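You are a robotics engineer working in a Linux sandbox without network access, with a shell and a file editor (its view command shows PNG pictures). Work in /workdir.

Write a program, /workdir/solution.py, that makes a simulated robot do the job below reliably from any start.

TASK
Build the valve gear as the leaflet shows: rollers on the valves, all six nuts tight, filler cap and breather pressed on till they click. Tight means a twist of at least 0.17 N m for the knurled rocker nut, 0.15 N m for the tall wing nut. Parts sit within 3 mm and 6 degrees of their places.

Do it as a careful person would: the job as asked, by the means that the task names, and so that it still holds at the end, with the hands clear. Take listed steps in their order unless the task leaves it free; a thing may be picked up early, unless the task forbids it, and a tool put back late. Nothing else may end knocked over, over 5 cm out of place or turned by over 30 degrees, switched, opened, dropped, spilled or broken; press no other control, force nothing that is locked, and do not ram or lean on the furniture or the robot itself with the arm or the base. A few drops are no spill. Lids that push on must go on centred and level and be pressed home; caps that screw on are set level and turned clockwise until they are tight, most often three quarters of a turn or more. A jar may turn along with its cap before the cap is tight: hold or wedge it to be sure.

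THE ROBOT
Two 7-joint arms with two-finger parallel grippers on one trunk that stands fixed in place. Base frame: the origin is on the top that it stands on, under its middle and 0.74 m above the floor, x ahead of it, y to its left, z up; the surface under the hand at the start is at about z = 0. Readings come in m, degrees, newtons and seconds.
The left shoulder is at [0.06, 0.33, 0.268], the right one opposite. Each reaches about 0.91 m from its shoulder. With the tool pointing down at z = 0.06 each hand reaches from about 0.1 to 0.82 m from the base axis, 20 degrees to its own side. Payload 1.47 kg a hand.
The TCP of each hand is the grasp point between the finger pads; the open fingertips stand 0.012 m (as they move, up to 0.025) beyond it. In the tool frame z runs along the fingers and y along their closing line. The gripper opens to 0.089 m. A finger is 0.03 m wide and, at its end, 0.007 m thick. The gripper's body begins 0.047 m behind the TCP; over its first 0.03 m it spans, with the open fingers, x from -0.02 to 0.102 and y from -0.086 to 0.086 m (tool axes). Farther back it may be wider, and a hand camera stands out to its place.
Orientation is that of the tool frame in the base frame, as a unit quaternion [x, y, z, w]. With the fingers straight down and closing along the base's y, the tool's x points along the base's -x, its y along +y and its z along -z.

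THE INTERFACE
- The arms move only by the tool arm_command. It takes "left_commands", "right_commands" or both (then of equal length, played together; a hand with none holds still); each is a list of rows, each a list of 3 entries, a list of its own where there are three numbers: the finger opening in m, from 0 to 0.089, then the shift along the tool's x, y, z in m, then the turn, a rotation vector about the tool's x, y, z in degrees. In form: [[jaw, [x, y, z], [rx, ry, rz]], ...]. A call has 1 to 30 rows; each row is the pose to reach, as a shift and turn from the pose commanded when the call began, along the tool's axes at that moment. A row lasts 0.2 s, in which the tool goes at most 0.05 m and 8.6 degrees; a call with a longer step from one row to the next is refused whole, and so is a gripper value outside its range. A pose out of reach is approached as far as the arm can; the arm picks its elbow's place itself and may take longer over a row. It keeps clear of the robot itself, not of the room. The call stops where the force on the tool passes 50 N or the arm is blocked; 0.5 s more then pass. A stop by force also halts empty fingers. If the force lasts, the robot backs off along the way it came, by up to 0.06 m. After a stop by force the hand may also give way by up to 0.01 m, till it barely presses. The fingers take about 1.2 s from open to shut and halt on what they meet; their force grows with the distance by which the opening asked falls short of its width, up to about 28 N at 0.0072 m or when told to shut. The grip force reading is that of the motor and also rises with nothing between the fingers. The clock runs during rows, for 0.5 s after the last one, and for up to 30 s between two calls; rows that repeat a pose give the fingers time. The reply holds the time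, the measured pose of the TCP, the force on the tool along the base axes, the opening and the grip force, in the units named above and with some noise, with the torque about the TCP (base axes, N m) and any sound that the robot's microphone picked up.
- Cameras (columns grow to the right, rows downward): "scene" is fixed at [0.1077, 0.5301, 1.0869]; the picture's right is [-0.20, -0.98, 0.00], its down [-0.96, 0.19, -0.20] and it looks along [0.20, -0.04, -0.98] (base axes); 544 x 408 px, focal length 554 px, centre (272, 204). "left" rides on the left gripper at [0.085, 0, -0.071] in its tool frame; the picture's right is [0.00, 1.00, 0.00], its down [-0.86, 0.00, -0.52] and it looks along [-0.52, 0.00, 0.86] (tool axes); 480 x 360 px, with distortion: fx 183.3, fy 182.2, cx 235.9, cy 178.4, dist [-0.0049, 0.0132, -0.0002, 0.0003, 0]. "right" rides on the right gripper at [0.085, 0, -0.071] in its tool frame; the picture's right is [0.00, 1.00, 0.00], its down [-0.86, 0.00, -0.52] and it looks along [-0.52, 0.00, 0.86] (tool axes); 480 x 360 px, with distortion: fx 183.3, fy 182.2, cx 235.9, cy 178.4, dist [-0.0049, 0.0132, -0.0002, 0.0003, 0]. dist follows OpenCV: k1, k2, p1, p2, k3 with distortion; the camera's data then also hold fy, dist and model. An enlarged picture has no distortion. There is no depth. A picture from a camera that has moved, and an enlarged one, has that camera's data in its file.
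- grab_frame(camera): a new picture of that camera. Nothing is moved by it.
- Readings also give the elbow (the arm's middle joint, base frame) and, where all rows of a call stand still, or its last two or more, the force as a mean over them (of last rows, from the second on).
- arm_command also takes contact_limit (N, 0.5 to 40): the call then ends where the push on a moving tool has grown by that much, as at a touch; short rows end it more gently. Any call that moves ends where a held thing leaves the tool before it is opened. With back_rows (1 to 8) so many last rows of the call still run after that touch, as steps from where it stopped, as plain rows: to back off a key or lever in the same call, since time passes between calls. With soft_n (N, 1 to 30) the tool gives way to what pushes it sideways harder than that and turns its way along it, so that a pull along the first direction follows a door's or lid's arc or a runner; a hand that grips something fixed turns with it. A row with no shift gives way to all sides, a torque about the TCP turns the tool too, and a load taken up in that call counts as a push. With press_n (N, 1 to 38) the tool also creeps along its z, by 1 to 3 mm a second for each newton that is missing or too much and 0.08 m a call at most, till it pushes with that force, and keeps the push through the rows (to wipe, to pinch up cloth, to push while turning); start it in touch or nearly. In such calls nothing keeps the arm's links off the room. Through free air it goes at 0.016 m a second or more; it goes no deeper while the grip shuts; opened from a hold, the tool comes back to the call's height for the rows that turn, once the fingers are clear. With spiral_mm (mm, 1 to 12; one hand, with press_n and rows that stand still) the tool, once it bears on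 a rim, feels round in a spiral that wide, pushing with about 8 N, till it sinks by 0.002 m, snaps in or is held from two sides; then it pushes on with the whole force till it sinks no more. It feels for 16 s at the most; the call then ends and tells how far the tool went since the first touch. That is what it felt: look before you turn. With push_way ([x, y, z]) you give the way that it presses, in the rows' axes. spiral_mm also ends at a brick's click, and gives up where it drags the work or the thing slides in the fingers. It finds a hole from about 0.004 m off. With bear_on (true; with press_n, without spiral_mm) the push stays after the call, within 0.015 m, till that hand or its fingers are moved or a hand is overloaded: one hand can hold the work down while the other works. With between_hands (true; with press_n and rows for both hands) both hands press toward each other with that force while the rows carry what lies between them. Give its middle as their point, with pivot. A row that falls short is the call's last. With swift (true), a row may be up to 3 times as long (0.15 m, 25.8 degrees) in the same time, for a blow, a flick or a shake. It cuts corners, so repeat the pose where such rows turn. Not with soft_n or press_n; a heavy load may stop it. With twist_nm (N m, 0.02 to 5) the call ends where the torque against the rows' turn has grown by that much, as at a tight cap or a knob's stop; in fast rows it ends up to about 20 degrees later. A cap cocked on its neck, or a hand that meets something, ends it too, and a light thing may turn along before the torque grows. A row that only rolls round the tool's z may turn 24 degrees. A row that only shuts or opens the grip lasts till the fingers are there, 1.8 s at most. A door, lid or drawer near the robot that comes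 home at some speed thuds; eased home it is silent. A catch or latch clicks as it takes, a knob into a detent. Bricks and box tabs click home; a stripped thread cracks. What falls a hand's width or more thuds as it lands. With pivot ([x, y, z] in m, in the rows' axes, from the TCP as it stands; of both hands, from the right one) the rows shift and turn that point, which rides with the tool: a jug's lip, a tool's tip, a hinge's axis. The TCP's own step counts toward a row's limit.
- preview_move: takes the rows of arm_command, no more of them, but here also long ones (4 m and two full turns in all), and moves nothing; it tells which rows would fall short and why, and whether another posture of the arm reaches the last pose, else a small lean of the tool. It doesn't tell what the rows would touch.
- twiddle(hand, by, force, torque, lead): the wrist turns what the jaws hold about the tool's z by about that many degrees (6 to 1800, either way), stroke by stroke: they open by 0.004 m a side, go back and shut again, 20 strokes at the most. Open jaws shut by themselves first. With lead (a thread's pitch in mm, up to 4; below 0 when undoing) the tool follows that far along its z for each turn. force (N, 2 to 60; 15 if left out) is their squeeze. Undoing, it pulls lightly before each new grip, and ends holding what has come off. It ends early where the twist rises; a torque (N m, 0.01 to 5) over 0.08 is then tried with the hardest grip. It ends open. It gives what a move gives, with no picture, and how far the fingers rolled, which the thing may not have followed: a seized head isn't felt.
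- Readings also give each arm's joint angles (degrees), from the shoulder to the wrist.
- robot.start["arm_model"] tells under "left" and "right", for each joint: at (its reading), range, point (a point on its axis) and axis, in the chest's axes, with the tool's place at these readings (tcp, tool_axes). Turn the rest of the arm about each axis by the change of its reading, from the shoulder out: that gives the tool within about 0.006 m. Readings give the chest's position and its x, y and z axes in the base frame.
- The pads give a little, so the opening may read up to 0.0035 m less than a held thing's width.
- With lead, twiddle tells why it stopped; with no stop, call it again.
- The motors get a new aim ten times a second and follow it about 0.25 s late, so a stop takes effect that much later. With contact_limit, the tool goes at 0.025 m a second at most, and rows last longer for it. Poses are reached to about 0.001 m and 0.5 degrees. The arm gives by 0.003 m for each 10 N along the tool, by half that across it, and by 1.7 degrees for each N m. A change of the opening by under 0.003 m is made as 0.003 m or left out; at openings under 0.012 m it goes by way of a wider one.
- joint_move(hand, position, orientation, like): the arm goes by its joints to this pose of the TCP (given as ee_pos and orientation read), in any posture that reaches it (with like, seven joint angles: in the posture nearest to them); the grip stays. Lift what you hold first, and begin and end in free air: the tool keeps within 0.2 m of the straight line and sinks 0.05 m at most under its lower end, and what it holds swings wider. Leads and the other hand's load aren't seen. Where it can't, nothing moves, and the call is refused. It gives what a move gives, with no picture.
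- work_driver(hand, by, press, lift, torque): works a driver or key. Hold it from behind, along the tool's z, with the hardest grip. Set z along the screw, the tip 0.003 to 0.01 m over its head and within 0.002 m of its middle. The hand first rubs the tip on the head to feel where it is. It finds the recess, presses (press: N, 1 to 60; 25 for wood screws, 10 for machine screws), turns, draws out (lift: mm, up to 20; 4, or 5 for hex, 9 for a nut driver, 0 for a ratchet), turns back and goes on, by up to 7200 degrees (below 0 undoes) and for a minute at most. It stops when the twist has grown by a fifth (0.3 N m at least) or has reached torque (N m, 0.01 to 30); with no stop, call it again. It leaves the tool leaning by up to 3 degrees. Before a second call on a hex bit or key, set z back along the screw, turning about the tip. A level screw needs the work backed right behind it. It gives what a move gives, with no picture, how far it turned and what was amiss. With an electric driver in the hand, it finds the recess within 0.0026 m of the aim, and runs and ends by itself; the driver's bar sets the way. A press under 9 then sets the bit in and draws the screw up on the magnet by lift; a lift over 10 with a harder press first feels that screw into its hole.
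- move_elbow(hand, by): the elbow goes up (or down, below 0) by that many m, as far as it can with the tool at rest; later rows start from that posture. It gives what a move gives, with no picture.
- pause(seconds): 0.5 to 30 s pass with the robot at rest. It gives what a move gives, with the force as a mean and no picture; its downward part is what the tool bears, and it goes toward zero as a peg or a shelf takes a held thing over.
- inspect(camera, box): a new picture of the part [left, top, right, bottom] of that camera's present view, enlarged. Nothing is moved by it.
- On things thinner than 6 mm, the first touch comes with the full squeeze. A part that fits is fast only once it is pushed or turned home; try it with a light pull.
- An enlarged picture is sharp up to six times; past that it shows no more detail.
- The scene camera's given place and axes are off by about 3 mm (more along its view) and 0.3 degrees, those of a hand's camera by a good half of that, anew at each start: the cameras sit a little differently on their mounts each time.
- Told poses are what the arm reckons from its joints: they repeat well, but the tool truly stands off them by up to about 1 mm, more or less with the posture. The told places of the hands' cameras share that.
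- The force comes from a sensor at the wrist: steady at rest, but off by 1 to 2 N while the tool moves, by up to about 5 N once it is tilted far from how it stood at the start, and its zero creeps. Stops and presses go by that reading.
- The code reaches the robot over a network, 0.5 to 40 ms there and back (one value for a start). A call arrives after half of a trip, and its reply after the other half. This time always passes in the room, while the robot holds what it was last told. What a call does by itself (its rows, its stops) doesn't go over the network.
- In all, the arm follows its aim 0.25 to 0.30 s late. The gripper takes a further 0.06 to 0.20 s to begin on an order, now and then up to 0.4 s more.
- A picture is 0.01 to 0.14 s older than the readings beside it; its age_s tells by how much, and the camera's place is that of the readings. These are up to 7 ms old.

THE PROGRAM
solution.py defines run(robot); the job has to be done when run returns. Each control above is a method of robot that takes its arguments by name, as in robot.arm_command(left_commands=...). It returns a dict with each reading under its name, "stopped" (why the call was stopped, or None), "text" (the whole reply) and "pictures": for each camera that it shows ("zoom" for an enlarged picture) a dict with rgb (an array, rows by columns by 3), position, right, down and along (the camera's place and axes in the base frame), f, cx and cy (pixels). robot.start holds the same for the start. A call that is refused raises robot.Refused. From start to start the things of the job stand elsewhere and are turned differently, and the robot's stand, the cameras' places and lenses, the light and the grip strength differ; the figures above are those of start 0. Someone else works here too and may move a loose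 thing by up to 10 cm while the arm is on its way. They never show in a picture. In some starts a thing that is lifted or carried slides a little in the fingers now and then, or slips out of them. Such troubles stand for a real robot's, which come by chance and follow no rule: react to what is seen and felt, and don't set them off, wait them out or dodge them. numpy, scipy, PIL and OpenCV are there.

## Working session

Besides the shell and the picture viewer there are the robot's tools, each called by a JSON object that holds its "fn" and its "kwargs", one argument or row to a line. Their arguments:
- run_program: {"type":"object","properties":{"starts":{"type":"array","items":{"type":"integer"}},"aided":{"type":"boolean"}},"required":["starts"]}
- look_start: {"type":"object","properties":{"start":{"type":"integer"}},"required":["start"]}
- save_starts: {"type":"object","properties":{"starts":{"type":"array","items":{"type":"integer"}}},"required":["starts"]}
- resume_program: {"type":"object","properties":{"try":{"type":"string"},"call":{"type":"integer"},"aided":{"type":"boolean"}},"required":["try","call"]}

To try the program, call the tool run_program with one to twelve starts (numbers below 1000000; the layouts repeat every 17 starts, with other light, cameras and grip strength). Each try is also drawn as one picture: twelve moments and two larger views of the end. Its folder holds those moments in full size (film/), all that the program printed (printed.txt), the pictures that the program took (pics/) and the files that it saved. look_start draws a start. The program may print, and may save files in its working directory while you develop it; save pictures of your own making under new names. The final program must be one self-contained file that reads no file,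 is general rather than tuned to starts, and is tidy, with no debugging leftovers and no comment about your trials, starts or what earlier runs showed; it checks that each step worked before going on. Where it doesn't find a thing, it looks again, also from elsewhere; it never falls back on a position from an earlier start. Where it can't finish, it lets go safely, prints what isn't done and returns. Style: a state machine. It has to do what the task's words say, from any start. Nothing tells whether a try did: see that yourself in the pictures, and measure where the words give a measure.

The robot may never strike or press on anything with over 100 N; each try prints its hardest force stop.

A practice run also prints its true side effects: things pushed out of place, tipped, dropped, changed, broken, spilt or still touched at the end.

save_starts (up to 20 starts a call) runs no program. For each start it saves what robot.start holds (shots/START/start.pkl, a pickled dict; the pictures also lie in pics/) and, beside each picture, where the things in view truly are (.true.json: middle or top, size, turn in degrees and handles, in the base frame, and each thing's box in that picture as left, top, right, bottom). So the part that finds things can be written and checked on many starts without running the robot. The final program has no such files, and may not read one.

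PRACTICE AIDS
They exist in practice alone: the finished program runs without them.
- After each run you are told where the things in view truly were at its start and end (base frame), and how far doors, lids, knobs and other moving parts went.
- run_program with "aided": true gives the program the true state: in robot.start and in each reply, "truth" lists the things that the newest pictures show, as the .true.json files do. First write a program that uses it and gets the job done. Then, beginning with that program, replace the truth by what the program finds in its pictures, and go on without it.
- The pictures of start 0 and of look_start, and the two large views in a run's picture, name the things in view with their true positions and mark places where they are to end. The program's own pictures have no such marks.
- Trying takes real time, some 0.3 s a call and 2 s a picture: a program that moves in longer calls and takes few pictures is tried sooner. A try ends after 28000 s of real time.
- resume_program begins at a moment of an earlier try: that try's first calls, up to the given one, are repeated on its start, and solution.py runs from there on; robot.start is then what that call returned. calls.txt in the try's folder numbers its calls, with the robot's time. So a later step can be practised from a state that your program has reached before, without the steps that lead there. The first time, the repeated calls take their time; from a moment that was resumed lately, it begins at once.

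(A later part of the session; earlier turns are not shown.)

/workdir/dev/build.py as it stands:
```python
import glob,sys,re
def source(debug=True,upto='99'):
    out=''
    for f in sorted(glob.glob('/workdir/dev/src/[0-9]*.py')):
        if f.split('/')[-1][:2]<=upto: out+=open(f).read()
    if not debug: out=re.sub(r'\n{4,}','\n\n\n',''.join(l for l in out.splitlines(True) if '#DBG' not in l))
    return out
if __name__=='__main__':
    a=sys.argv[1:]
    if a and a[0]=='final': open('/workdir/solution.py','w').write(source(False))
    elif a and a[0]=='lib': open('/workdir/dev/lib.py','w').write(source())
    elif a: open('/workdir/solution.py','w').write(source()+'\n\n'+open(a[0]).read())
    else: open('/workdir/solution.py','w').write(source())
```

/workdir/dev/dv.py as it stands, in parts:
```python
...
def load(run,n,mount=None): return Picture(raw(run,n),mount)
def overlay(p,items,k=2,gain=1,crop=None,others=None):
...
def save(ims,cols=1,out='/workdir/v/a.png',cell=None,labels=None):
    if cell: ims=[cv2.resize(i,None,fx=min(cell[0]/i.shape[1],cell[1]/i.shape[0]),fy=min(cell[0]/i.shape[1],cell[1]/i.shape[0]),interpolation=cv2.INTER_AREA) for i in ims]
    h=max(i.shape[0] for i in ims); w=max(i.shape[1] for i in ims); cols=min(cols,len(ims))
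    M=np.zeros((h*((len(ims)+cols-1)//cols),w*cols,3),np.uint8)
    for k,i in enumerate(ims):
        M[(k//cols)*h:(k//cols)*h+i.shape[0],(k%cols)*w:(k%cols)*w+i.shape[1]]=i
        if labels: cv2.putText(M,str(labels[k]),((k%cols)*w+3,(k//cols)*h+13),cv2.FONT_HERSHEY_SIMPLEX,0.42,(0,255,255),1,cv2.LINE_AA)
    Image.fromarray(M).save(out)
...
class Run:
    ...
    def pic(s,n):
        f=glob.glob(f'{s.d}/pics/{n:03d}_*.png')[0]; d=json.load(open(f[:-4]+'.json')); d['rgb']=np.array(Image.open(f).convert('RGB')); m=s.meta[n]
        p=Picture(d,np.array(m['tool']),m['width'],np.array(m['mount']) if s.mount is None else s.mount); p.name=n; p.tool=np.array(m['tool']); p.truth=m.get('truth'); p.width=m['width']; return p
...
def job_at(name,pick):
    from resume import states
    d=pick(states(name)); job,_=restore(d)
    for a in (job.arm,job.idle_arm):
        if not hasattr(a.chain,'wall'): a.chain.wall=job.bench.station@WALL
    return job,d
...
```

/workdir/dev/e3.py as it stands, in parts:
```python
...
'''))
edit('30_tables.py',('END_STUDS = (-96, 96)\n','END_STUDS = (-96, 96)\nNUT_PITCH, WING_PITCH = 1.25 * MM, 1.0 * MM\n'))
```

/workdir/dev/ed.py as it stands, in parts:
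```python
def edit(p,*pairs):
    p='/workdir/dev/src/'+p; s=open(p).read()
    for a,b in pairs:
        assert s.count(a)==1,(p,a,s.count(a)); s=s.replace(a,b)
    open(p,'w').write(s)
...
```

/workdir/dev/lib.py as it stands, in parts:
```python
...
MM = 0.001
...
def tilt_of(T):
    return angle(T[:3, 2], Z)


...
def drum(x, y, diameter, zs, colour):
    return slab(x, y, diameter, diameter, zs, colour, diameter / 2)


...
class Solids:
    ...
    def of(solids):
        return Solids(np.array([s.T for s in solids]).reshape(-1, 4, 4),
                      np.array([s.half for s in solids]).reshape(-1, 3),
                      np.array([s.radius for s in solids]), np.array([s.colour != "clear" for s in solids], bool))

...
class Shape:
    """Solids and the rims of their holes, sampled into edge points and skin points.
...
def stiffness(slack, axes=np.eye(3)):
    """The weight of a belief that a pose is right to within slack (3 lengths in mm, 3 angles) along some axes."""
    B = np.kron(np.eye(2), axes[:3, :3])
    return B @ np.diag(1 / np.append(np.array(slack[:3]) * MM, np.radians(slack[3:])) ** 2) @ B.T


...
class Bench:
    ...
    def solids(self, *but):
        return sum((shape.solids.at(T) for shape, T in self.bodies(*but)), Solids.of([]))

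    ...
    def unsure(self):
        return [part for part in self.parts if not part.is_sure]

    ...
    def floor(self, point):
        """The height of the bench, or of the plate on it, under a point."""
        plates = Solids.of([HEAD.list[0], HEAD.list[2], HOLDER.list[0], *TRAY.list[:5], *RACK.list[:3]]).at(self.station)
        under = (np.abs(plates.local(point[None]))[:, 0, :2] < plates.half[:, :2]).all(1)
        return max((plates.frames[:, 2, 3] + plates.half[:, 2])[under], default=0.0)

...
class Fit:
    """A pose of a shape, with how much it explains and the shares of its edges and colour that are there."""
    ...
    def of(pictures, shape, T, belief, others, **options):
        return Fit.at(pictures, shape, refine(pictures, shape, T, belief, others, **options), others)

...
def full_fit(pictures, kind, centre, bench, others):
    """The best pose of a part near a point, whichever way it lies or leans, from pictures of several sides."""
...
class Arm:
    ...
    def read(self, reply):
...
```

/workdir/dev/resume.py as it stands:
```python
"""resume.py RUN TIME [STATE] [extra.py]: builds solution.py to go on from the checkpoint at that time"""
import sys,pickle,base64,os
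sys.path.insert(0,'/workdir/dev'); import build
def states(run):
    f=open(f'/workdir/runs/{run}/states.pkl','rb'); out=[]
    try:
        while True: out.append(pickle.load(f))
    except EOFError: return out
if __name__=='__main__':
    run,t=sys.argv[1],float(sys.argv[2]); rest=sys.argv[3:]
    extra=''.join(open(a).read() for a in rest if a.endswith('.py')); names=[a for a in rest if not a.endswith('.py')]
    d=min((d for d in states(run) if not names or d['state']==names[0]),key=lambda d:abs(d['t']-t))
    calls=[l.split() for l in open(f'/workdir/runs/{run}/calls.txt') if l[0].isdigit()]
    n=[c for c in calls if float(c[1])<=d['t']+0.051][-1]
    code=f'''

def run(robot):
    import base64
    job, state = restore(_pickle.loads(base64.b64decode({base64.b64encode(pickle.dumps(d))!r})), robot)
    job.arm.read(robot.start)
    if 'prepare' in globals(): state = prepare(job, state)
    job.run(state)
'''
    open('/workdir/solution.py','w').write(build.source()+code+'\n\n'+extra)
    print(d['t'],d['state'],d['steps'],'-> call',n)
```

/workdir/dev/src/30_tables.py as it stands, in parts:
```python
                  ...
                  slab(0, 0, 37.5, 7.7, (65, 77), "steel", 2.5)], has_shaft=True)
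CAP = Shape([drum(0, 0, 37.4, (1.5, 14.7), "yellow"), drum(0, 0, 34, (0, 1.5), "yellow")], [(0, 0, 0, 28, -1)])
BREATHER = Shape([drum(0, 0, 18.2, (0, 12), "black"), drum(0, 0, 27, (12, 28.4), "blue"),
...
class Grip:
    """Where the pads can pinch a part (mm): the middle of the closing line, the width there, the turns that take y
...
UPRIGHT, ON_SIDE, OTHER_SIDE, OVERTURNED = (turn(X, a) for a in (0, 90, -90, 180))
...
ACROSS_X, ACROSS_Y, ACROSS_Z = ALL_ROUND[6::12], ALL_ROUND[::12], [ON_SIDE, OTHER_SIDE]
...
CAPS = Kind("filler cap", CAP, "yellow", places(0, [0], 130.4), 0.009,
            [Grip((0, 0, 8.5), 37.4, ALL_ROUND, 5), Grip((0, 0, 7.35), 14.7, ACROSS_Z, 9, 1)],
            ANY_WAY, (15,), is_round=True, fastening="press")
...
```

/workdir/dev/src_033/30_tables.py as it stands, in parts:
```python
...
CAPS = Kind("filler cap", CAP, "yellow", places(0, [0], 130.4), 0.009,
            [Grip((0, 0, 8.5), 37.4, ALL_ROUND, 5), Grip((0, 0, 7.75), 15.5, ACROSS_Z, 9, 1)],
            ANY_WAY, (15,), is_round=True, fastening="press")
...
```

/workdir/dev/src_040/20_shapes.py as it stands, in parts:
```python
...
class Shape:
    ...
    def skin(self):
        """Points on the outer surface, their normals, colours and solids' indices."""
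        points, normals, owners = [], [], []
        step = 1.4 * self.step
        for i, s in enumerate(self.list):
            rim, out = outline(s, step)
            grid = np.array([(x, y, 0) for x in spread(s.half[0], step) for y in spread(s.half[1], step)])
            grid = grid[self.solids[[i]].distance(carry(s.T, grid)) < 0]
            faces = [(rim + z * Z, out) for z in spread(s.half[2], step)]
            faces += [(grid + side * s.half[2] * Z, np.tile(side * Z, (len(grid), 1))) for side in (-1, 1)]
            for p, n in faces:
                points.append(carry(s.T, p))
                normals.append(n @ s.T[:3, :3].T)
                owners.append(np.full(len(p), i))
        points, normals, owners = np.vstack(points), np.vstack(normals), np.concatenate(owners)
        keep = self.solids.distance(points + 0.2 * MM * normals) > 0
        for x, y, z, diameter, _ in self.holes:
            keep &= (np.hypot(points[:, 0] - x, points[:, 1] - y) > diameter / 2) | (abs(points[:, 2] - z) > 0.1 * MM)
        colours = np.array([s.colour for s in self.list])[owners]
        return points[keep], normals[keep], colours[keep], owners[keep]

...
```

View /workdir/v/a.png

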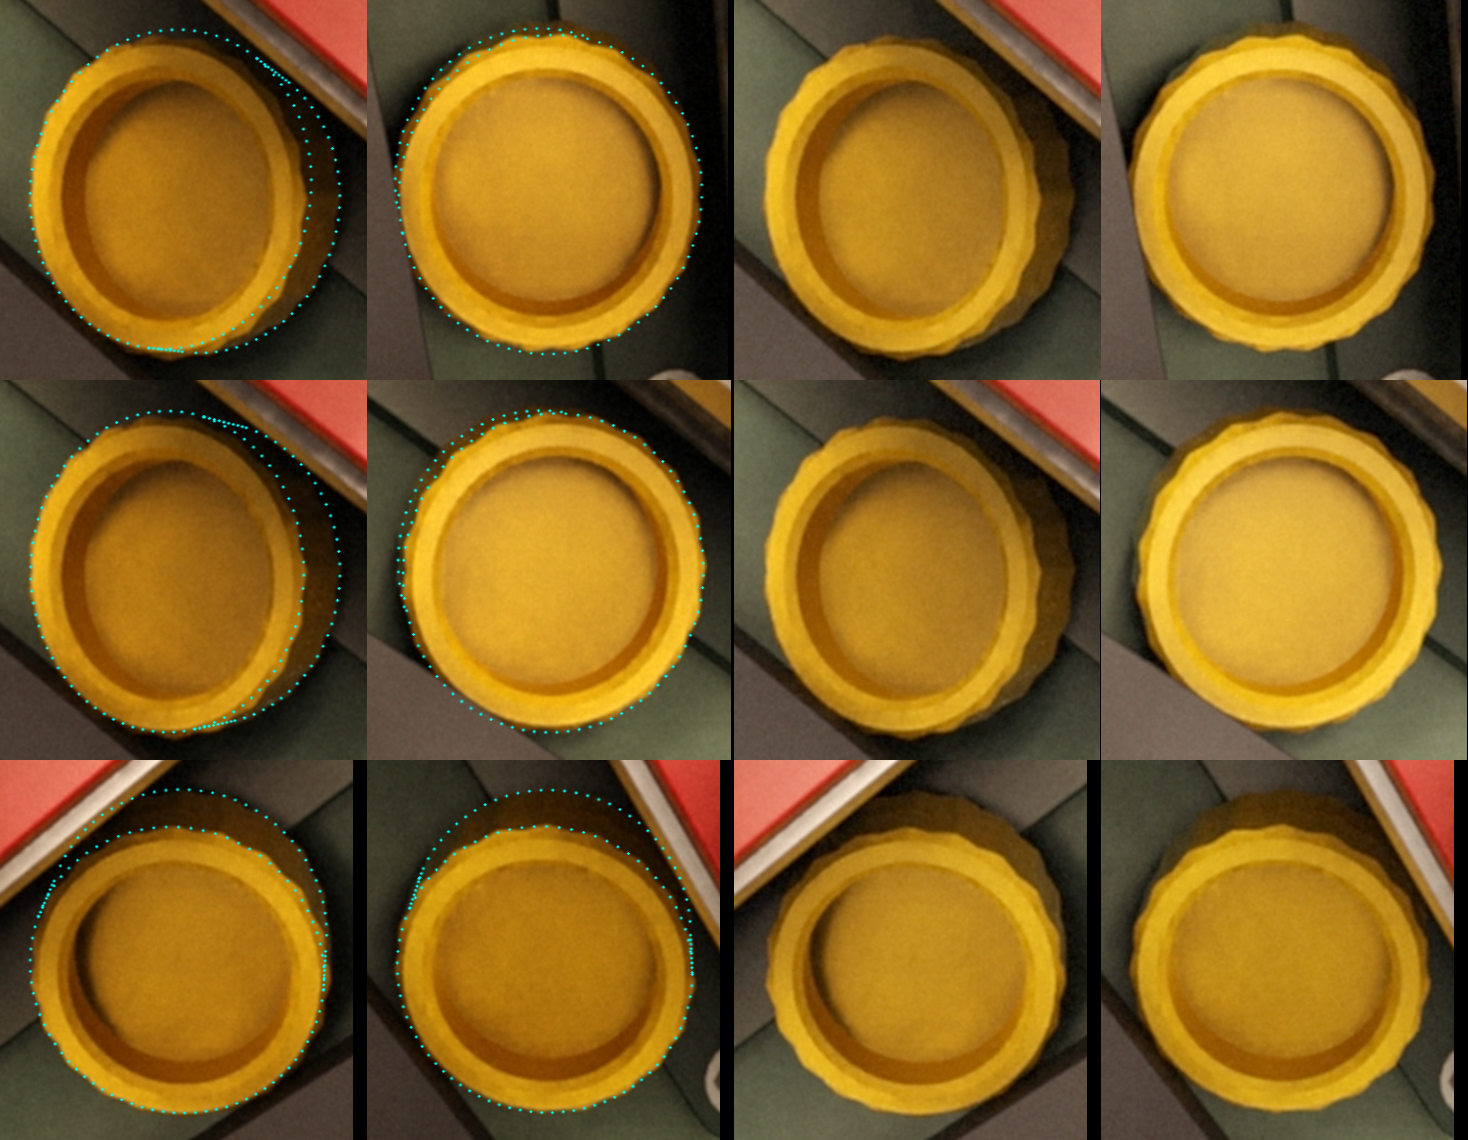

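```bash
cd /workdir; grep -n "def merit" -A8 dev/src/40_vision.py | head -40; cat > /tmp/b.py <<'EOF'
from dv import *
import re
from resume import states
def cases():
    name='040_start146'; r=Run(name)
    job,d=job_at(name,lambda S:[d for d in S if d['state']=='MEASURE' and d['t']>1245][0])
    b=job.bench; cap=[p for p in b.parts if p.kind is CAPS][0]
    for ns in ((861,863),(868,870),(890,892)): yield 'over',[r.pic(n) for n in ns],cap.centre,b,b.solids(cap,*b.unsure())
    for s in (141,142,143,144,146,147,148):
        name=f'039_start{s}'; r=Run(name)
        job,d=job_at(name,lambda S:[d for d in S if d['state']=='PLAN' and d['steps']==1][0])
        l=[l for l in r.log if 'examined filler cap' in l][0]; ns=eval(l[l.index('['):l.index(']')+1])
        b=job.bench; cap=job.part
        yield 'up',[r.pic(n) for n in ns],cap.centre,b,b.solids(cap,*b.unsure())
V={'now':CAP}
for h in (27.6,28.4,29.2):
    V[f'clear{h}']=Shape([drum(0, 0, 37.4, (1.5, 14.7), "yellow"), drum(0, 0, 34, (0, 1.5), "clear")], [(0, 0, 0, h, -1)])
V['two']=Shape([drum(0, 0, 37.4, (1.5, 14.7), "yellow"), drum(0, 0, 34, (0, 1.5), "clear")], [(0, 0, 0, 28.4, -1),(0,0,0,28.4,-1)])
for tag,pics,c,b,others in cases():
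    out=[]
    for k,sh in V.items():
        ms=[]
        for rest in (UPRIGHT,OVERTURNED):
            f=full_fit(pics,replace(CAPS,shape=sh,rests=[rest]),c,b,others); ms.append(f'{f.merit:.0f}/{f.edges:.2f}')
        out.append(k+' '+' '.join(ms))
    print(tag,' | '.join(out))
EOF
./py /tmp/b.py
```

```text
238:def merit(edges, length, tint, area):
239-    """How much a shape explains of a picture, in millimetres of edge."""
240-    return (edges - 0.25 * length) / MM + 0.25 * (tint - 0.5 * area) / MM ** 2
241-
242-
243:def merits(pictures, shape, T, shifts, blur, others):
244-    return sum(merit(*edge_scores(p, shape, T, shifts, blur * MM, others), *tint_scores(p, shape, T, shifts, others))
245-               for p in pictures)
246-
247-
248-def slide(pictures, shape, T, shifts, blur, others=None):
249-    """T moved by whichever of the shifts suits the edges best."""
250-    scores = sum(edge_scores(p, shape, T, shifts, blur * MM, others)[0] for p in pictures)
251-    return pose(shifts[np.argmax(scores)]) @ T
over now 389/0.69 343/0.63 | clear27.6 389/0.69 241/0.67 | clear28.4 389/0.69 252/0.69 | clear29.2 389/0.69 240/0.67 | two 389/0.69 250/0.68
over now 386/0.68 341/0.62 | clear27.6 386/0.68 250/0.68 | clear28.4 386/0.68 256/0.69 | clear29.2 386/0.68 235/0.66 | two 386/0.68 251/0.68
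over now 419/0.78 346/0.61 | clear27.6 419/0.78 263/0.68 | clear28.4 419/0.78 270/0.70 | clear29.2 419/0.78 222/0.61 | two 419/0.78 244/0.65
up now 451/0.82 328/0.57 | clear27.6 451/0.82 194/0.53 | clear28.4 451/0.82 195/0.53 | clear29.2 451/0.82 195/0.53 | two 451/0.82 80/0.36
up now 439/0.78 315/0.55 | clear27.6 439/0.78 187/0.52 | clear28.4 439/0.78 180/0.50 | clear29.2 439/0.78 178/0.49 | two 439/0.78 182/0.50
up now 445/0.80 331/0.57 | clear27.6 445/0.80 200/0.54 | clear28.4 445/0.80 192/0.52 | clear29.2 445/0.80 104/0.35 | two 445/0.80 199/0.53
up now 457/0.84 328/0.57 | clear27.6 457/0.84 192/0.52 | clear28.4 457/0.84 199/0.54 | clear29.2 457/0.84 189/0.51 | two 457/0.84 192/0.52
up now 430/0.75 299/0.52 | clear27.6 430/0.75 178/0.49 | clear28.4 430/0.75 174/0.48 | clear29.2 430/0.75 178/0.49 | two 430/0.75 89/0.35
up now 449/0.81 328/0.57 | clear27.6 449/0.81 191/0.52 | clear28.4 449/0.81 191/0.52 | clear29.2 449/0.81 187/0.50 | two 449/0.81 194/0.52
up now 425/0.76 313/0.55 | clear27.6 425/0.76 188/0.53 | clear28.4 425/0.76 183/0.52 | clear29.2 425/0.76 178/0.50 | two 425/0.76 140/0.43
```

```bash
cd /workdir; sed -n 95,237p dev/src/40_vision.py
```

```text
        along = self.project(points + 0.1 * MM * tangents) - pixels
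        keep = self.inside(pixels) & (np.linalg.norm(along, axis=1) > 0.02 * MM * self.scale(T[:3, 3]))
        return points[keep], pixels[keep], unit(along[keep]) @ np.array([[0, 1], [-1, 0]])

    def edges_across(self, pixels, normals, tolerance):
        """For each pixel, the offset along its normal of the likeliest edge, and a weight from 0 to 1."""
        n = int(np.clip(np.ceil(2.5 * tolerance) + 2, 4, 30))
        offsets = np.arange(-n, n + 1) * max(1.0, 2.5 * tolerance / (n - 2))
        line = pixels[:, None] + offsets[:, None] * normals[:, None]
        aside = 1.5 * normals[:, None, ::-1] * (1, -1)
        left, middle, right = (sample(self.tones, line + k * aside) for k in (-1, 0, 1))
        profile = (left + middle + right) / 3
        across = np.linalg.norm(profile[:, 2:] - profile[:, :-2], axis=2) / (offsets[2] - offsets[0])
        along = np.linalg.norm(right - left, axis=2)[:, 2:-2] / 3
        before, peak, after = across[:, :-2], across[:, 1:-1], across[:, 2:]
        where = offsets[2:-2] + (offsets[1] - offsets[0]) * np.clip(
            0.5 * (before - after) / np.minimum(before - 2 * peak + after, -1e-9), -0.5, 0.5)
        strength = (peak >= before) & (peak > after)
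        strength = strength * peak ** 2 / (peak ** 2 + EDGE_CONTRAST ** 2 + 3 * along ** 2)
        merit = strength * (peak + 1e-9) ** 0.25 * np.exp(-0.5 * (where / tolerance) ** 2)
        best = np.arange(len(pixels)), merit.argmax(1)
        return where[best], strength[best] * np.exp(-0.5 * (where[best] / tolerance) ** 2)


EDGE_CONTRAST = 0.04
BENCH_GREEN = np.float32([-0.03, 0.31, 4.7])


def ramp(value, zero, one):
    return np.clip((value - zero) / (one - zero), 0, 1)


def sample(image, pixels):
    at = np.asarray(pixels, np.float32)
    return cv2.remap(image, at[..., 0], at[..., 1], cv2.INTER_LINEAR, borderMode=cv2.BORDER_REPLICATE)


# ---------------------------------------------------------------- fitting a shape to pictures

def edge_equations(picture, shape, T, others, tolerance):
    """Normal equations for a small move of the shape about its centre."""
    centre = carry(T, shape.centre)
    points, pixels, normals = picture.outline(shape, T, others)
    if len(points) < 6:
        return np.zeros((6, 6)), np.zeros(6)
    scale = picture.scale(centre)
    offsets, weights = picture.edges_across(pixels, normals, max(tolerance * scale, 0.9))
    slope = np.stack([((picture.project(points + 1e-5 * a) - pixels) * normals).sum(1) for a in (X, Y, Z)], 1) / 1e-5
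    J = np.hstack([slope, np.cross(points - centre, slope)])
    noise = max(0.5, 0.2 * MM * scale) ** 2 * max(1.0, len(points) / 40)
    return (J.T * weights) @ J / noise, (J.T * weights) @ offsets / noise


def stiffness(slack, axes=np.eye(3)):
    """The weight of a belief that a pose is right to within slack (3 lengths in mm, 3 angles) along some axes."""
    B = np.kron(np.eye(2), axes[:3, :3])
    return B @ np.diag(1 / np.append(np.array(slack[:3]) * MM, np.radians(slack[3:])) ** 2) @ B.T


def difference(T, start, shape):
    return np.append(carry(T, shape.centre) - carry(start, shape.centre), np.radians(spin_of(T @ inverse(start))))


def refine(pictures, shape, T, belief, others=None, prior=None, tolerances=(1.5, 1.0, 0.7, 0.5, 0.35, 0.35)):
    """Moves the shape from T till its edges lie on those in the pictures, looking ever less far (mm) for them."""
    prior = T if prior is None else prior
    for tolerance in tolerances:
        A, b = (sum(v) for v in zip(*(edge_equations(p, shape, T, others, tolerance * MM) for p in pictures)))
        T = nudge(T, np.linalg.solve(A + belief, b - belief @ difference(T, prior, shape)), carry(T, shape.centre))
    return T


def box_of_shifts(reach, step, axes=np.eye(3)):
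    """A grid of shifts out to reach (three lengths, mm) along some axes."""
    ranges = [np.arange(-int(r / step), int(r / step) + 1) * step * MM for r in reach]
    return np.stack(np.meshgrid(*ranges), -1).reshape(-1, 3) @ axes[:3, :3].T


STAY = np.zeros((1, 3))


def edge_lengths(pixels, normals, every, width):
    """The length of edge (pixels) that every so many points stand for; edges that coincide are counted once."""
    at = (pixels / width).astype(np.float32)
    ways = np.column_stack([normals[:, 0] ** 2 - normals[:, 1] ** 2, 2 * normals[:, 0] * normals[:, 1]]).astype(np.float32)
    apart = (at[::every] ** 2).sum(1)[:, None] + (at ** 2).sum(1) - 2 * at[::every] @ at.T
    crowd = (np.maximum(0, 1 - apart) * np.maximum(0, ways[::every] @ ways.T)).sum(1)
    return every * width * 4 / 3 / crowd, ways[::every]


def edge_scores(picture, shape, T, shifts, blur, others):
    """For each shift of the shape, the length of its edges that lie on the picture's; and the length in view."""
    centre = carry(T, shape.centre)
    _, pixels, normals = picture.outline(shape, T, others)
    if not len(pixels):
        return np.zeros(len(shifts)), 0
    every, scale = max(1, len(pixels) // 140), picture.scale(centre)
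    lengths, ways = edge_lengths(pixels, normals, every, max(1.4 * shape.step, 1.6 * blur) * scale)
    moves = picture.project(centre + shifts) - picture.project(centre)
    found = sample(picture.spread_ridges(blur * scale), moves[:, None] + pixels[::every])
    return found.reshape(len(shifts), -1) @ (ways * lengths[:, None]).ravel() / scale, lengths.sum() / scale


def sheen(picture, shaft, others):
    """From 0 to 1, how far a shaft shows the bright streak along its middle that flat things of its outline lack."""
    axis = carry(shaft.T, np.outer(np.linspace(-0.9, 0.9, 25), Z) * shaft.half[2])
    axis = axis[picture.inside(picture.project(axis)) & ~picture.blockers(others).hide(axis, picture.eye)]
    if not len(axis):
        return 0.0
    across = 0.75 * shaft.radius * unit(np.cross(shaft.T[:3, 2], axis[0] - picture.eye))
    pixels = picture.project(axis[:, None] + np.outer(np.linspace(-1, 1, 9), across))
    tones = sample(picture.tones, pixels).mean(2)
    streak = (tones - tones[:, [0, -1]].max(1, keepdims=True)) * sample(picture.tints["cream"], pixels)
    return ramp(np.median(streak.max(1)), 0, 0.125)


def edges_found(picture, shape, T, others):
    """The length of the shape's edges that lie closely on the picture's, and the length in view."""
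    _, pixels, normals = picture.outline(shape, T, others)
    if not len(pixels):
        return 0.0, 0.0
    scale = picture.scale(carry(T, shape.centre))
    lengths = edge_lengths(pixels, normals, 1, 1.4 * shape.step * scale)[0] / scale
    found = picture.edges_across(pixels, normals, max(0.9, 0.5 * MM * scale))[1] @ lengths
    if shape.has_shaft and is_fallen(T):
        found *= 0.5 + 0.5 * sheen(picture, moved(T, shape.list[0]), others)
    return found, lengths.sum()


def tint_scores(picture, shape, T, shifts, others):
    """For each shift of the shape, the area of its skin that has the right colour; and the area in view."""
    centre = carry(T, shape.centre)
    points, colours, weights = shape.skin_seen(T, picture.eye, picture.blockers(others))
    pixels = picture.project(points)
    weights = weights * picture.inside(pixels) * (1.4 * shape.step) ** 2
    every = max(1, len(points) // (100 if len(shifts) > 1 else 2000))
    moves, scores = picture.project(centre + shifts) - picture.project(centre), np.zeros(len(shifts))
    for colour in set(colours[::every]):
        which = np.nonzero(colours[::every] == colour)[0] * every
        scores += sample(picture.tints[colour], moves[:, None] + pixels[which]) @ weights[which]
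    return scores * weights.sum() / max(weights[::every].sum(), 1e-12), weights.sum()
```

```bash
cd /workdir; cat > /tmp/c.py <<'EOF'
exec(open('/tmp/b.py').read().split("V={")[0])
V={'now':CAP,
 'plain28':Shape([drum(0, 0, 37.4, (0, 14.7), "yellow")], [(0, 0, 0, 28, -1)]),
 'plain36':Shape([drum(0, 0, 36.6, (0, 14.7), "yellow")], [(0, 0, 0, 28.4, -1)]),
 'deep':Shape([drum(0, 0, 37.4, (2.5, 14.7), "yellow"), drum(0, 0, 35, (0, 2.5), "yellow")], [(0, 0, 0, 28.4, -1)]),
 'deep29':Shape([drum(0, 0, 37.4, (2.5, 14.7), "yellow"), drum(0, 0, 35, (0, 2.5), "yellow")], [(0, 0, 0, 29.2, -1)]),
}
ims=[]
for i,(tag,pics,c,b,others) in enumerate(cases()):
    if i>4: break
    out=[]
    for k,sh in V.items():
        ms=[]
        for rest in (UPRIGHT,OVERTURNED):
            f=full_fit(pics,replace(CAPS,shape=sh,rests=[rest]),c,b,others); ms.append(f'{f.merit:.0f}/{f.edges:.2f}')
        out.append(k+' '+' '.join(ms))
        if i in(0,2) and k in('now','deep'): ims+=[overlay(p,[(sh,f.T)],k=2,crop=15) for p in pics]
    print(tag,' | '.join(out))
save(ims,4,cell=(380,380))
EOF
./py /tmp/c.py
```

```text
over now 389/0.69 343/0.63 | plain28 389/0.67 326/0.70 | plain36 377/0.74 318/0.73 | deep 386/0.68 326/0.63 | deep29 386/0.68 325/0.67
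over now 386/0.68 341/0.62 | plain28 389/0.67 323/0.70 | plain36 372/0.72 316/0.71 | deep 390/0.69 330/0.66 | deep29 390/0.69 332/0.69
over now 419/0.78 346/0.61 | plain28 406/0.73 357/0.75 | plain36 387/0.75 330/0.73 | deep 421/0.77 331/0.63 | deep29 421/0.77 286/0.60
up now 451/0.82 328/0.57 | plain28 438/0.78 245/0.51 | plain36 386/0.71 222/0.48 | deep 444/0.80 281/0.53 | deep29 444/0.80 265/0.53
up now 439/0.78 315/0.55 | plain28 405/0.80 206/0.45 | plain36 396/0.73 213/0.46 | deep 441/0.79 272/0.51 | deep29 441/0.79 251/0.50
```

View /workdir/v/a.png

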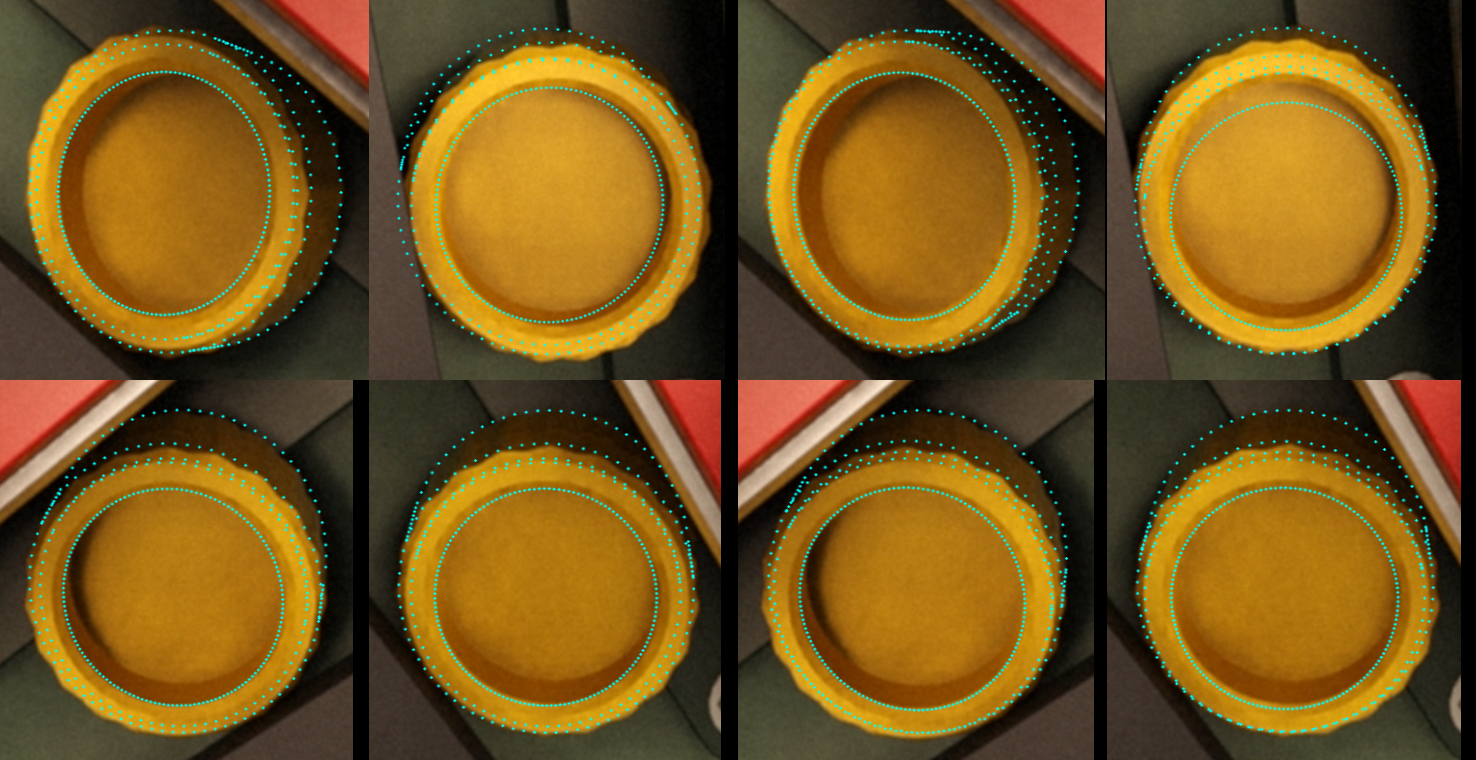

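```bash
cd /workdir; cat > /tmp/c.py <<'EOF'
exec(open('/tmp/b.py').read().split("V={")[0])
def cap(d,c,h): return Shape([drum(0, 0, 37.4, (1.5, 14.7-c), "yellow"), drum(0, 0, d, (0, 14.7), "yellow")], [(0, 0, -0.15, h, -1)])
V={'now':CAP,'34/1.5':cap(34,1.5,28.4),'35/1':cap(35,1,28.4),'34/.7':cap(34,0.7,28.4),'35/2':cap(35,2,28.4)}
ims=[]
for i,(tag,pics,c,b,others) in enumerate(cases()):
    if i>6: break
    out=[]
    for k,sh in V.items():
        ms=[]
        for rest in (UPRIGHT,OVERTURNED):
            f=full_fit(pics,replace(CAPS,shape=sh,rests=[rest]),c,b,others); ms.append(f'{f.merit:.0f}/{f.edges:.2f}')
            if i in(3,4) and k in('now','34/1.5') and rest is UPRIGHT: ims+=[overlay(p,[(sh,f.T)],k=2,crop=15) for p in pics]
        out.append(k+' '+' '.join(ms))
    print(tag,' | '.join(out))
save(ims,4,cell=(380,380))
EOF
./py /tmp/c.py
```

```text
over now 389/0.69 343/0.63 | 34/1.5 413/0.61 484/0.62 | 35/1 414/0.67 487/0.65 | 34/.7 415/0.60 477/0.61 | 35/2 418/0.69 492/0.66
over now 386/0.68 341/0.62 | 34/1.5 410/0.60 478/0.60 | 35/1 417/0.66 497/0.67 | 34/.7 418/0.61 476/0.60 | 35/2 415/0.67 495/0.67
over now 419/0.78 346/0.61 | 34/1.5 410/0.58 483/0.60 | 35/1 442/0.70 510/0.67 | 34/.7 411/0.57 485/0.61 | 35/2 437/0.69 505/0.67
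up now 451/0.82 328/0.57 | 34/1.5 503/0.77 477/0.57 | 35/1 471/0.75 438/0.53 | 34/.7 510/0.77 476/0.57 | 35/2 470/0.76 436/0.53
up now 439/0.78 315/0.55 | 34/1.5 501/0.77 448/0.52 | 35/1 487/0.79 443/0.54 | 34/.7 500/0.75 452/0.53 | 35/2 474/0.77 430/0.52
up now 445/0.80 331/0.57 | 34/1.5 501/0.76 461/0.54 | 35/1 484/0.77 454/0.55 | 34/.7 506/0.75 465/0.55 | 35/2 474/0.76 444/0.54
up now 457/0.84 328/0.57 | 34/1.5 513/0.79 471/0.56 | 35/1 472/0.74 444/0.53 | 34/.7 508/0.77 465/0.56 | 35/2 471/0.75 428/0.51
```

View /workdir/v/a.png

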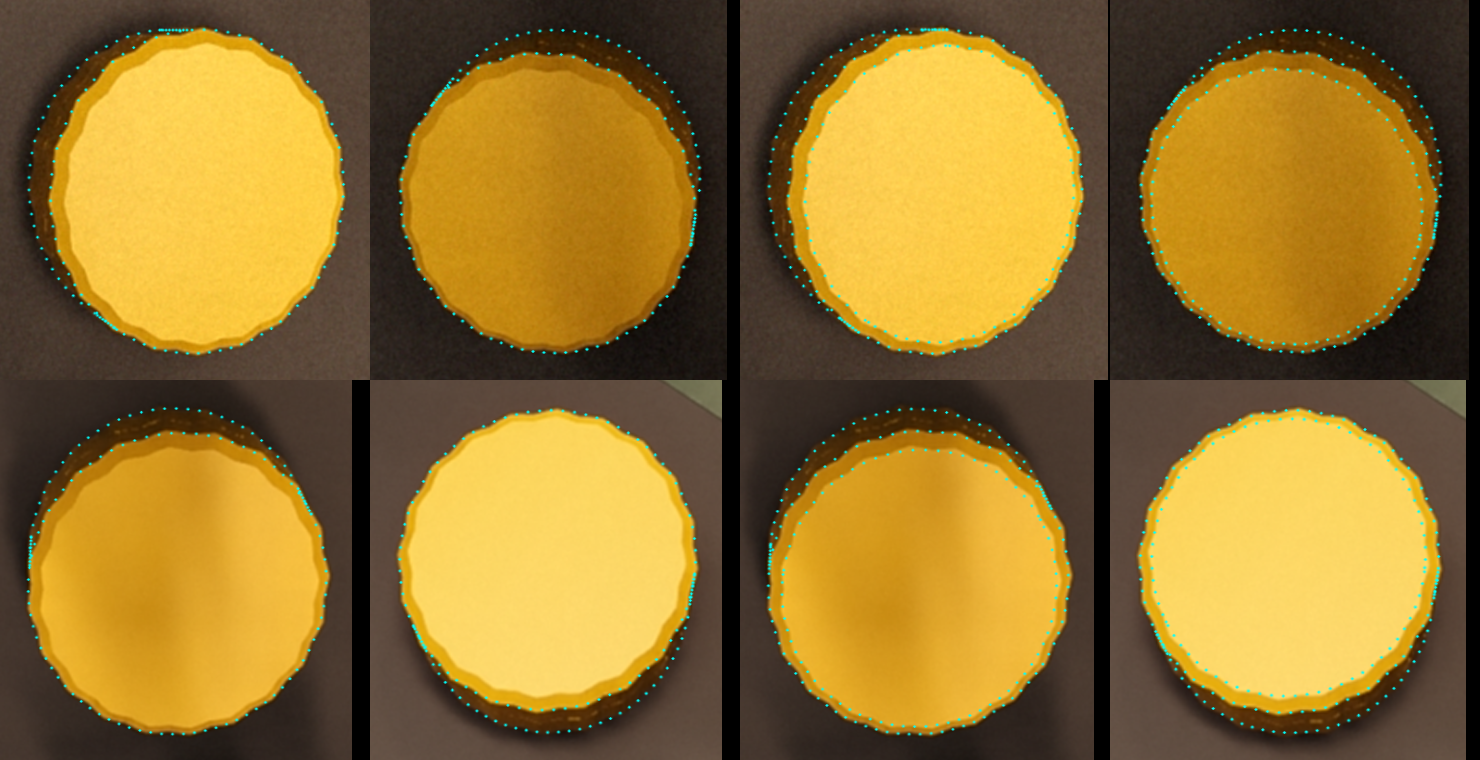

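```bash
cd /workdir; grep -h -o '"name": "[^"]*cap[^"]*".\{0,260\}' shots/0/pics/*scene*.true.json | head -2; python3 - <<'EOF'
import json,glob
for f in glob.glob('/workdir/shots/[0-3]/pics/*scene*.true.json'):
    d=json.load(open(f)); d=d if isinstance(d,list) else d.get('things',d)
    for t in d:
        if 'cap' in str(t.get('name')): print(t)
EOF
cat > /tmp/c.py <<'EOF'
from dv import *
from resume import states
def cases(names):
    for name in names:
        try:
            r=Run(name)
            job,d=job_at(name,lambda S:[d for d in S if d['state']=='PLAN' and d['steps']==1][0])
        except Exception as e: continue
        l=[l for l in r.log if 'examined filler cap' in l][0]; ns=eval(l[l.index('['):l.index(']')+1])
        b=job.bench; cap=job.part
        yield name,[r.pic(n) for n in ns],cap,b,b.solids(cap,*b.unsure())
def cap(H): return Shape([drum(0, 0, 37.4, (1.5, H-1.5), "yellow"), drum(0, 0, 34, (0, H), "yellow")], [(0, 0, -0.15, 28.4, -1)])
V={H:cap(H) for H in (15,16)}
names=sorted(os.path.basename(d) for d in glob.glob('/workdir/runs/03[5-9]_*'))
for name,pics,part,b,others in cases(names[::2]):
    out=[]
    for k,sh in V.items():
        fs=[full_fit(pics,replace(CAPS,shape=sh,rests=[rest]),part.centre,b,others) for rest in (UPRIGHT,OVERTURNED)]
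        free=Fit.of(pics,sh,fs[0].T,stiffness((5,5,5,12,12,12)),others,tolerances=(1,0.7,0.5,0.5,0.4))
        out.append(f'{k} m{fs[0].merit:.0f} e{fs[0].edges:.2f} d{fs[0].merit-fs[1].merit:.0f} z{(free.T[2,3]-b.floor(part.centre))/MM:.1f} tilt{tilt_of(fs[0].T):.1f}')
    print(name,' | '.join(out))
EOF
./py /tmp/c.py
```

```text
037_start129 15 m504 e0.76 d37 z0.6 tilt0.2 | 16 m504 e0.76 d33 z-0.3 tilt0.3
037_start132 15 m484 e0.73 d31 z0.0 tilt0.3 | 16 m489 e0.74 d43 z-0.9 tilt0.4
037_start135 15 m509 e0.78 d49 z0.2 tilt0.3 | 16 m510 e0.79 d50 z-0.7 tilt0.3
037_start138 15 m509 e0.78 d40 z1.0 tilt0.2 | 16 m519 e0.80 d56 z0.1 tilt0.3Traceback (most recent call last):
  File "/tmp/c.py", line 15, in <module>
    for name,pics,part,b,others in cases(names[::2]):
                                   ~~~~~^^^^^^^^^^^^
  File "/tmp/c.py", line 9, in cases
    l=[l for l in r.log if 'examined filler cap' in l][0]; ns=eval(l[l.index('['):l.index(']')+1])
      ~~~~~~~~~~~~~~~~~~~~~~~~~~~~~~~~~~~~~~~~~~~~~~~~^^^
IndexError: list index out of range
```

```bash
cd /workdir; sed -i "s/        l=\[l for l in r.log if 'examined filler cap' in l\]\[0\]; ns/        l=[l for l in r.log if 'examined filler cap' in l]\n        if not l: continue\n        l=l[0]; ns/; s/for H in (15,16)/for H in (15.5,)/; s/03\[5-9\]_/03[3-9]_/; s/names\[::2\]/names/" /tmp/c.py; ./py /tmp/c.py | awk '{print $1,$3,$4,$5,$6,$7}' | column -c 200
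```

```text
bash: column: command not found
```

```bash
cd /workdir; ./py /tmp/c.py | awk '{printf "%s %s %s %s %s %s;  ", substr($1,10),$3,$4,$5,$6,$7; if(NR%3==0) print ""}'
```

```text
109 m497 e0.76 d41 z0.1 tilt0.1;  110 m496 e0.75 d47 z-0.7 tilt0.1;  111 m499 e0.77 d45 z-0.3 tilt0.2;  
112 m487 e0.73 d33 z-0.5 tilt0.3;  113 m478 e0.70 d36 z-0.1 tilt0.3;  114 m497 e0.76 d38 z0.5 tilt0.2;  
115 m439 e0.73 d45 z-0.7 tilt0.1;  116 m507 e0.77 d53 z0.4 tilt0.3;  129 m506 e0.77 d37 z0.2 tilt0.3;  
130 m291 e0.74 d46 z-0.3 tilt0.2;  132 m487 e0.73 d31 z-0.4 tilt0.3;  135 m509 e0.78 d50 z-0.2 tilt0.3;  
137 m508 e0.78 d36 z0.5 tilt0.2;  138 m507 e0.77 d42 z0.6 tilt0.3;  140 m513 e0.80 d35 z0.3 tilt0.4;  
141 m507 e0.78 d32 z0.9 tilt0.1;  142 m505 e0.78 d52 z0.2 tilt0.2;  143 m506 e0.77 d37 z0.1 tilt0.3;  
144 m511 e0.79 d33 z0.9 tilt0.2;  146 m480 e0.71 d34 z-0.1 tilt0.2;  147 m519 e0.80 d51 z0.1 tilt0.2;  
148 m498 e0.77 d27 z1.1 tilt0.1;  
```

```bash
cd /workdir; cat > /tmp/e.py <<'EOF'
from ed import *
edit('30_tables.py',
 ('''CAP = Shape([drum(0, 0, 37.4, (1.5, 14.7), "yellow"), drum(0, 0, 34, (0, 1.5), "yellow")], [(0, 0, 0, 28, -1)])''',
  '''CAP = Shape([drum(0, 0, 37.4, (1.5, 14), "yellow"), drum(0, 0, 34, (0, 15.5), "yellow")], [(0, 0, 0, 28.4, -1)])'''),
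 ('Grip((0, 0, 7.35), 14.7, ACROSS_Z, 9, 1)','Grip((0, 0, 7.75), 15.5, ACROSS_Z, 9, 1)'))
edit('20_shapes.py',
 ('''        for x, y, z, diameter, _ in self.holes:
            keep''','''        for x, y, z, diameter, _ in self.holes[self.holes[:, 3] < 0.025]:  # a wider hollow shows its floor
            keep'''))
EOF
cd dev; PYTHONPATH=. python3 /tmp/e.py; cd ..
tail -22 runs/039_start141/log.txt | cut -c1-250
cat > /tmp/d.py <<'EOF'
from dv import *
OLD=Shape([drum(0, 0, 37.4, (1.5, 14.7), "yellow"), drum(0, 0, 34, (0, 1.5), "yellow")], [(0, 0, 0, 28, -1)])
for s in (141,142,143,144,146,147,148):
    name=f'039_start{s}'; r=Run(name)
    i=max(i for i,l in enumerate(r.log) if ' PICK 1 ' in l)
    job,d=job_at(name,lambda S:[d for d in S if d['state']=='FASTEN' and d['steps']==1][0])
    b=job.bench; part=job.part; others=b.solids(part); out=[]
    for l in r.log[i:]:
        if l.startswith('  hold'):
            p=r.pic(int(l.split()[1])); T=p.tool@job.arm.hold
            fs=[Fit.of([p],sh,T,stiffness((0.6,0.2,0.3,0.2,0.2,0.5),p.tool),others) for sh in (OLD,CAP)]
            g=Fit.of([p],CAP,T,stiffness((4,0.4,4,1,8,2),p.tool),others)
            out.append(f'hold {fs[0].edges:.2f}->{fs[1].edges:.2f} {((fs[1].T-fs[0].T)[:3,3]/MM).round(1)} slid+{g.merit-fs[1].merit:.0f}')
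        if l.startswith('  check'):
            p=r.pic(eval(l[l.index('['):l.index(']')+1])[0]); T=job.seat
            fs=[Fit.of([p],sh,T,stiffness((1.5,1.5,1,1,1,4)),others) for sh in (OLD,CAP)]
            out.append(f'check {fs[0].edges:.2f}->{fs[1].edges:.2f} {((fs[1].T-T)[:3,3]/MM).round(1)}')
    print(s,' | '.join(out))
EOF
./py /tmp/d.py
```

```text
2107 cpu150 CHECK 2 breather
  check [940] <(289.5,140.1,119.5) yaw 14.7 tilt 0.2 m187 e0.75 t0.98> [-0.5 -0.4  1. ] 
2107 cpu150 CHOOSE 1 
2107 cpu150 MEASURE 1 filler cap
2107 cpu150 PLAN 1 filler cap
  plan seat (274.5,-32.5,50.1) yaw -158.1 tilt 0.0v G (0.0,-0.0,27.6) yaw 180.0 tilt 0.0v w 0.0374 open 0.049 0.0 0.2
2107 cpu151 PICK 1 filler cap
  pre-grasp 943 <(274.1,-33.1,22.1) yaw 21.6 tilt 0.0 m230 e0.85 t0.99> [-0.4 -0.6 -0.3]
  gripped 0.0372 [ 0.8 -1.   1.6] [ 0.6 -0.3 -0.1]
  true 
  hold 950 <(274.8,-34.0,76.6) yaw 21.5 tilt 0.1 m176 e0.70 t0.92> [-0.5 -0.4  0.7] [-0.   0.1  0. ] <(275.2,-33.9,76.1) yaw 20.9 tilt 0.2 m180 e0.72 t0.92> [-0.9 -0.4  1.2] [0.2 0.1 0.7]
2120 cpu151 FIT 1 filler cap
  true 
  hold 954 <(290.0,192.8,143.4) yaw 44.8 tilt 0.2 m162 e0.71 t0.85> [-0.3  0.1  0.6] [-0.  0.  0.] <(290.7,193.5,142.4) yaw 43.8 tilt 0.8 m167 e0.72 t0.87> [-1.2  0.1  1.6] [-0.1 -0.7  1.1]
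  head <(290.3,191.7,0.1) yaw -0.4 tilt 0.1 m24 e0.37 t0.46> [ 0.2 -0.7  0.1] error 1.0
  lowered to 1.2 [ 0.2 -0.2  2.7] [0.1, 0.05, 0.01] stopped in row 11 (left hand): the force
2132 cpu152 FASTEN 1 filler cap
  press 15 0.1 159.3 [-5.6  4.3 14.8] snap
2139 cpu152 CHECK 1 filler cap
  check [961] <(290.8,192.7,130.0) yaw 44.9 tilt 0.1 m223 e0.83 t0.98> [ 0.7  0.2 -0.5] 
2139 cpu152 CHOOSE 0 
2139 cpu152 FINISH 0 
141 hold 0.72->0.68 [-0.2 -0.1  0.8] slid+-2 | hold 0.71->0.70 [-0.2 -0.1  0.8] slid+-2 | check 0.82->0.69 [ 0.4 -0.1  0.9]
142 hold 0.76->0.73 [ 0.1 -0.2  0.8] slid+1 | hold 0.62->0.61 [ 0.2 -0.1  0.8] slid+-2 | check 0.74->0.65 [-0.2 -0.4  0.8]
143 hold 0.69->0.69 [ 0.2 -0.2  0.8] slid+-1 | hold 0.63->0.64 [ 0.2 -0.1  0.7] slid+-1 | check 0.73->0.67 [-0.6 -0.2  1.4]
144 hold 0.77->0.74 [-0.1  0.3  0.8] slid+-2 | hold 0.77->0.72 [-0.2  0.2  0.8] slid+-0 | check 0.80->0.73 [ 0.5 -0.4  1.4]
146 hold 0.69->0.67 [-0.2 -0.2  0.8] slid+-0 | hold 0.60->0.58 [0.2 0.1 0.8] slid+2 | check 0.74->0.63 [ 0.2 -0.3  0.4]
147 hold 0.73->0.71 [ 0.2 -0.1  0.8] slid+-1 | hold 0.66->0.67 [0.2 0.1 0.8] slid+-3 | check 0.78->0.73 [-0.1  0.9  0.8]
148 hold 0.66->0.68 [0.2 0.2 0.8] slid+-1 | hold 0.57->0.56 [0.1 0.3 0.7] slid+0 | check 0.70->0.67 [ 0.  -0.3 -0.5]
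```

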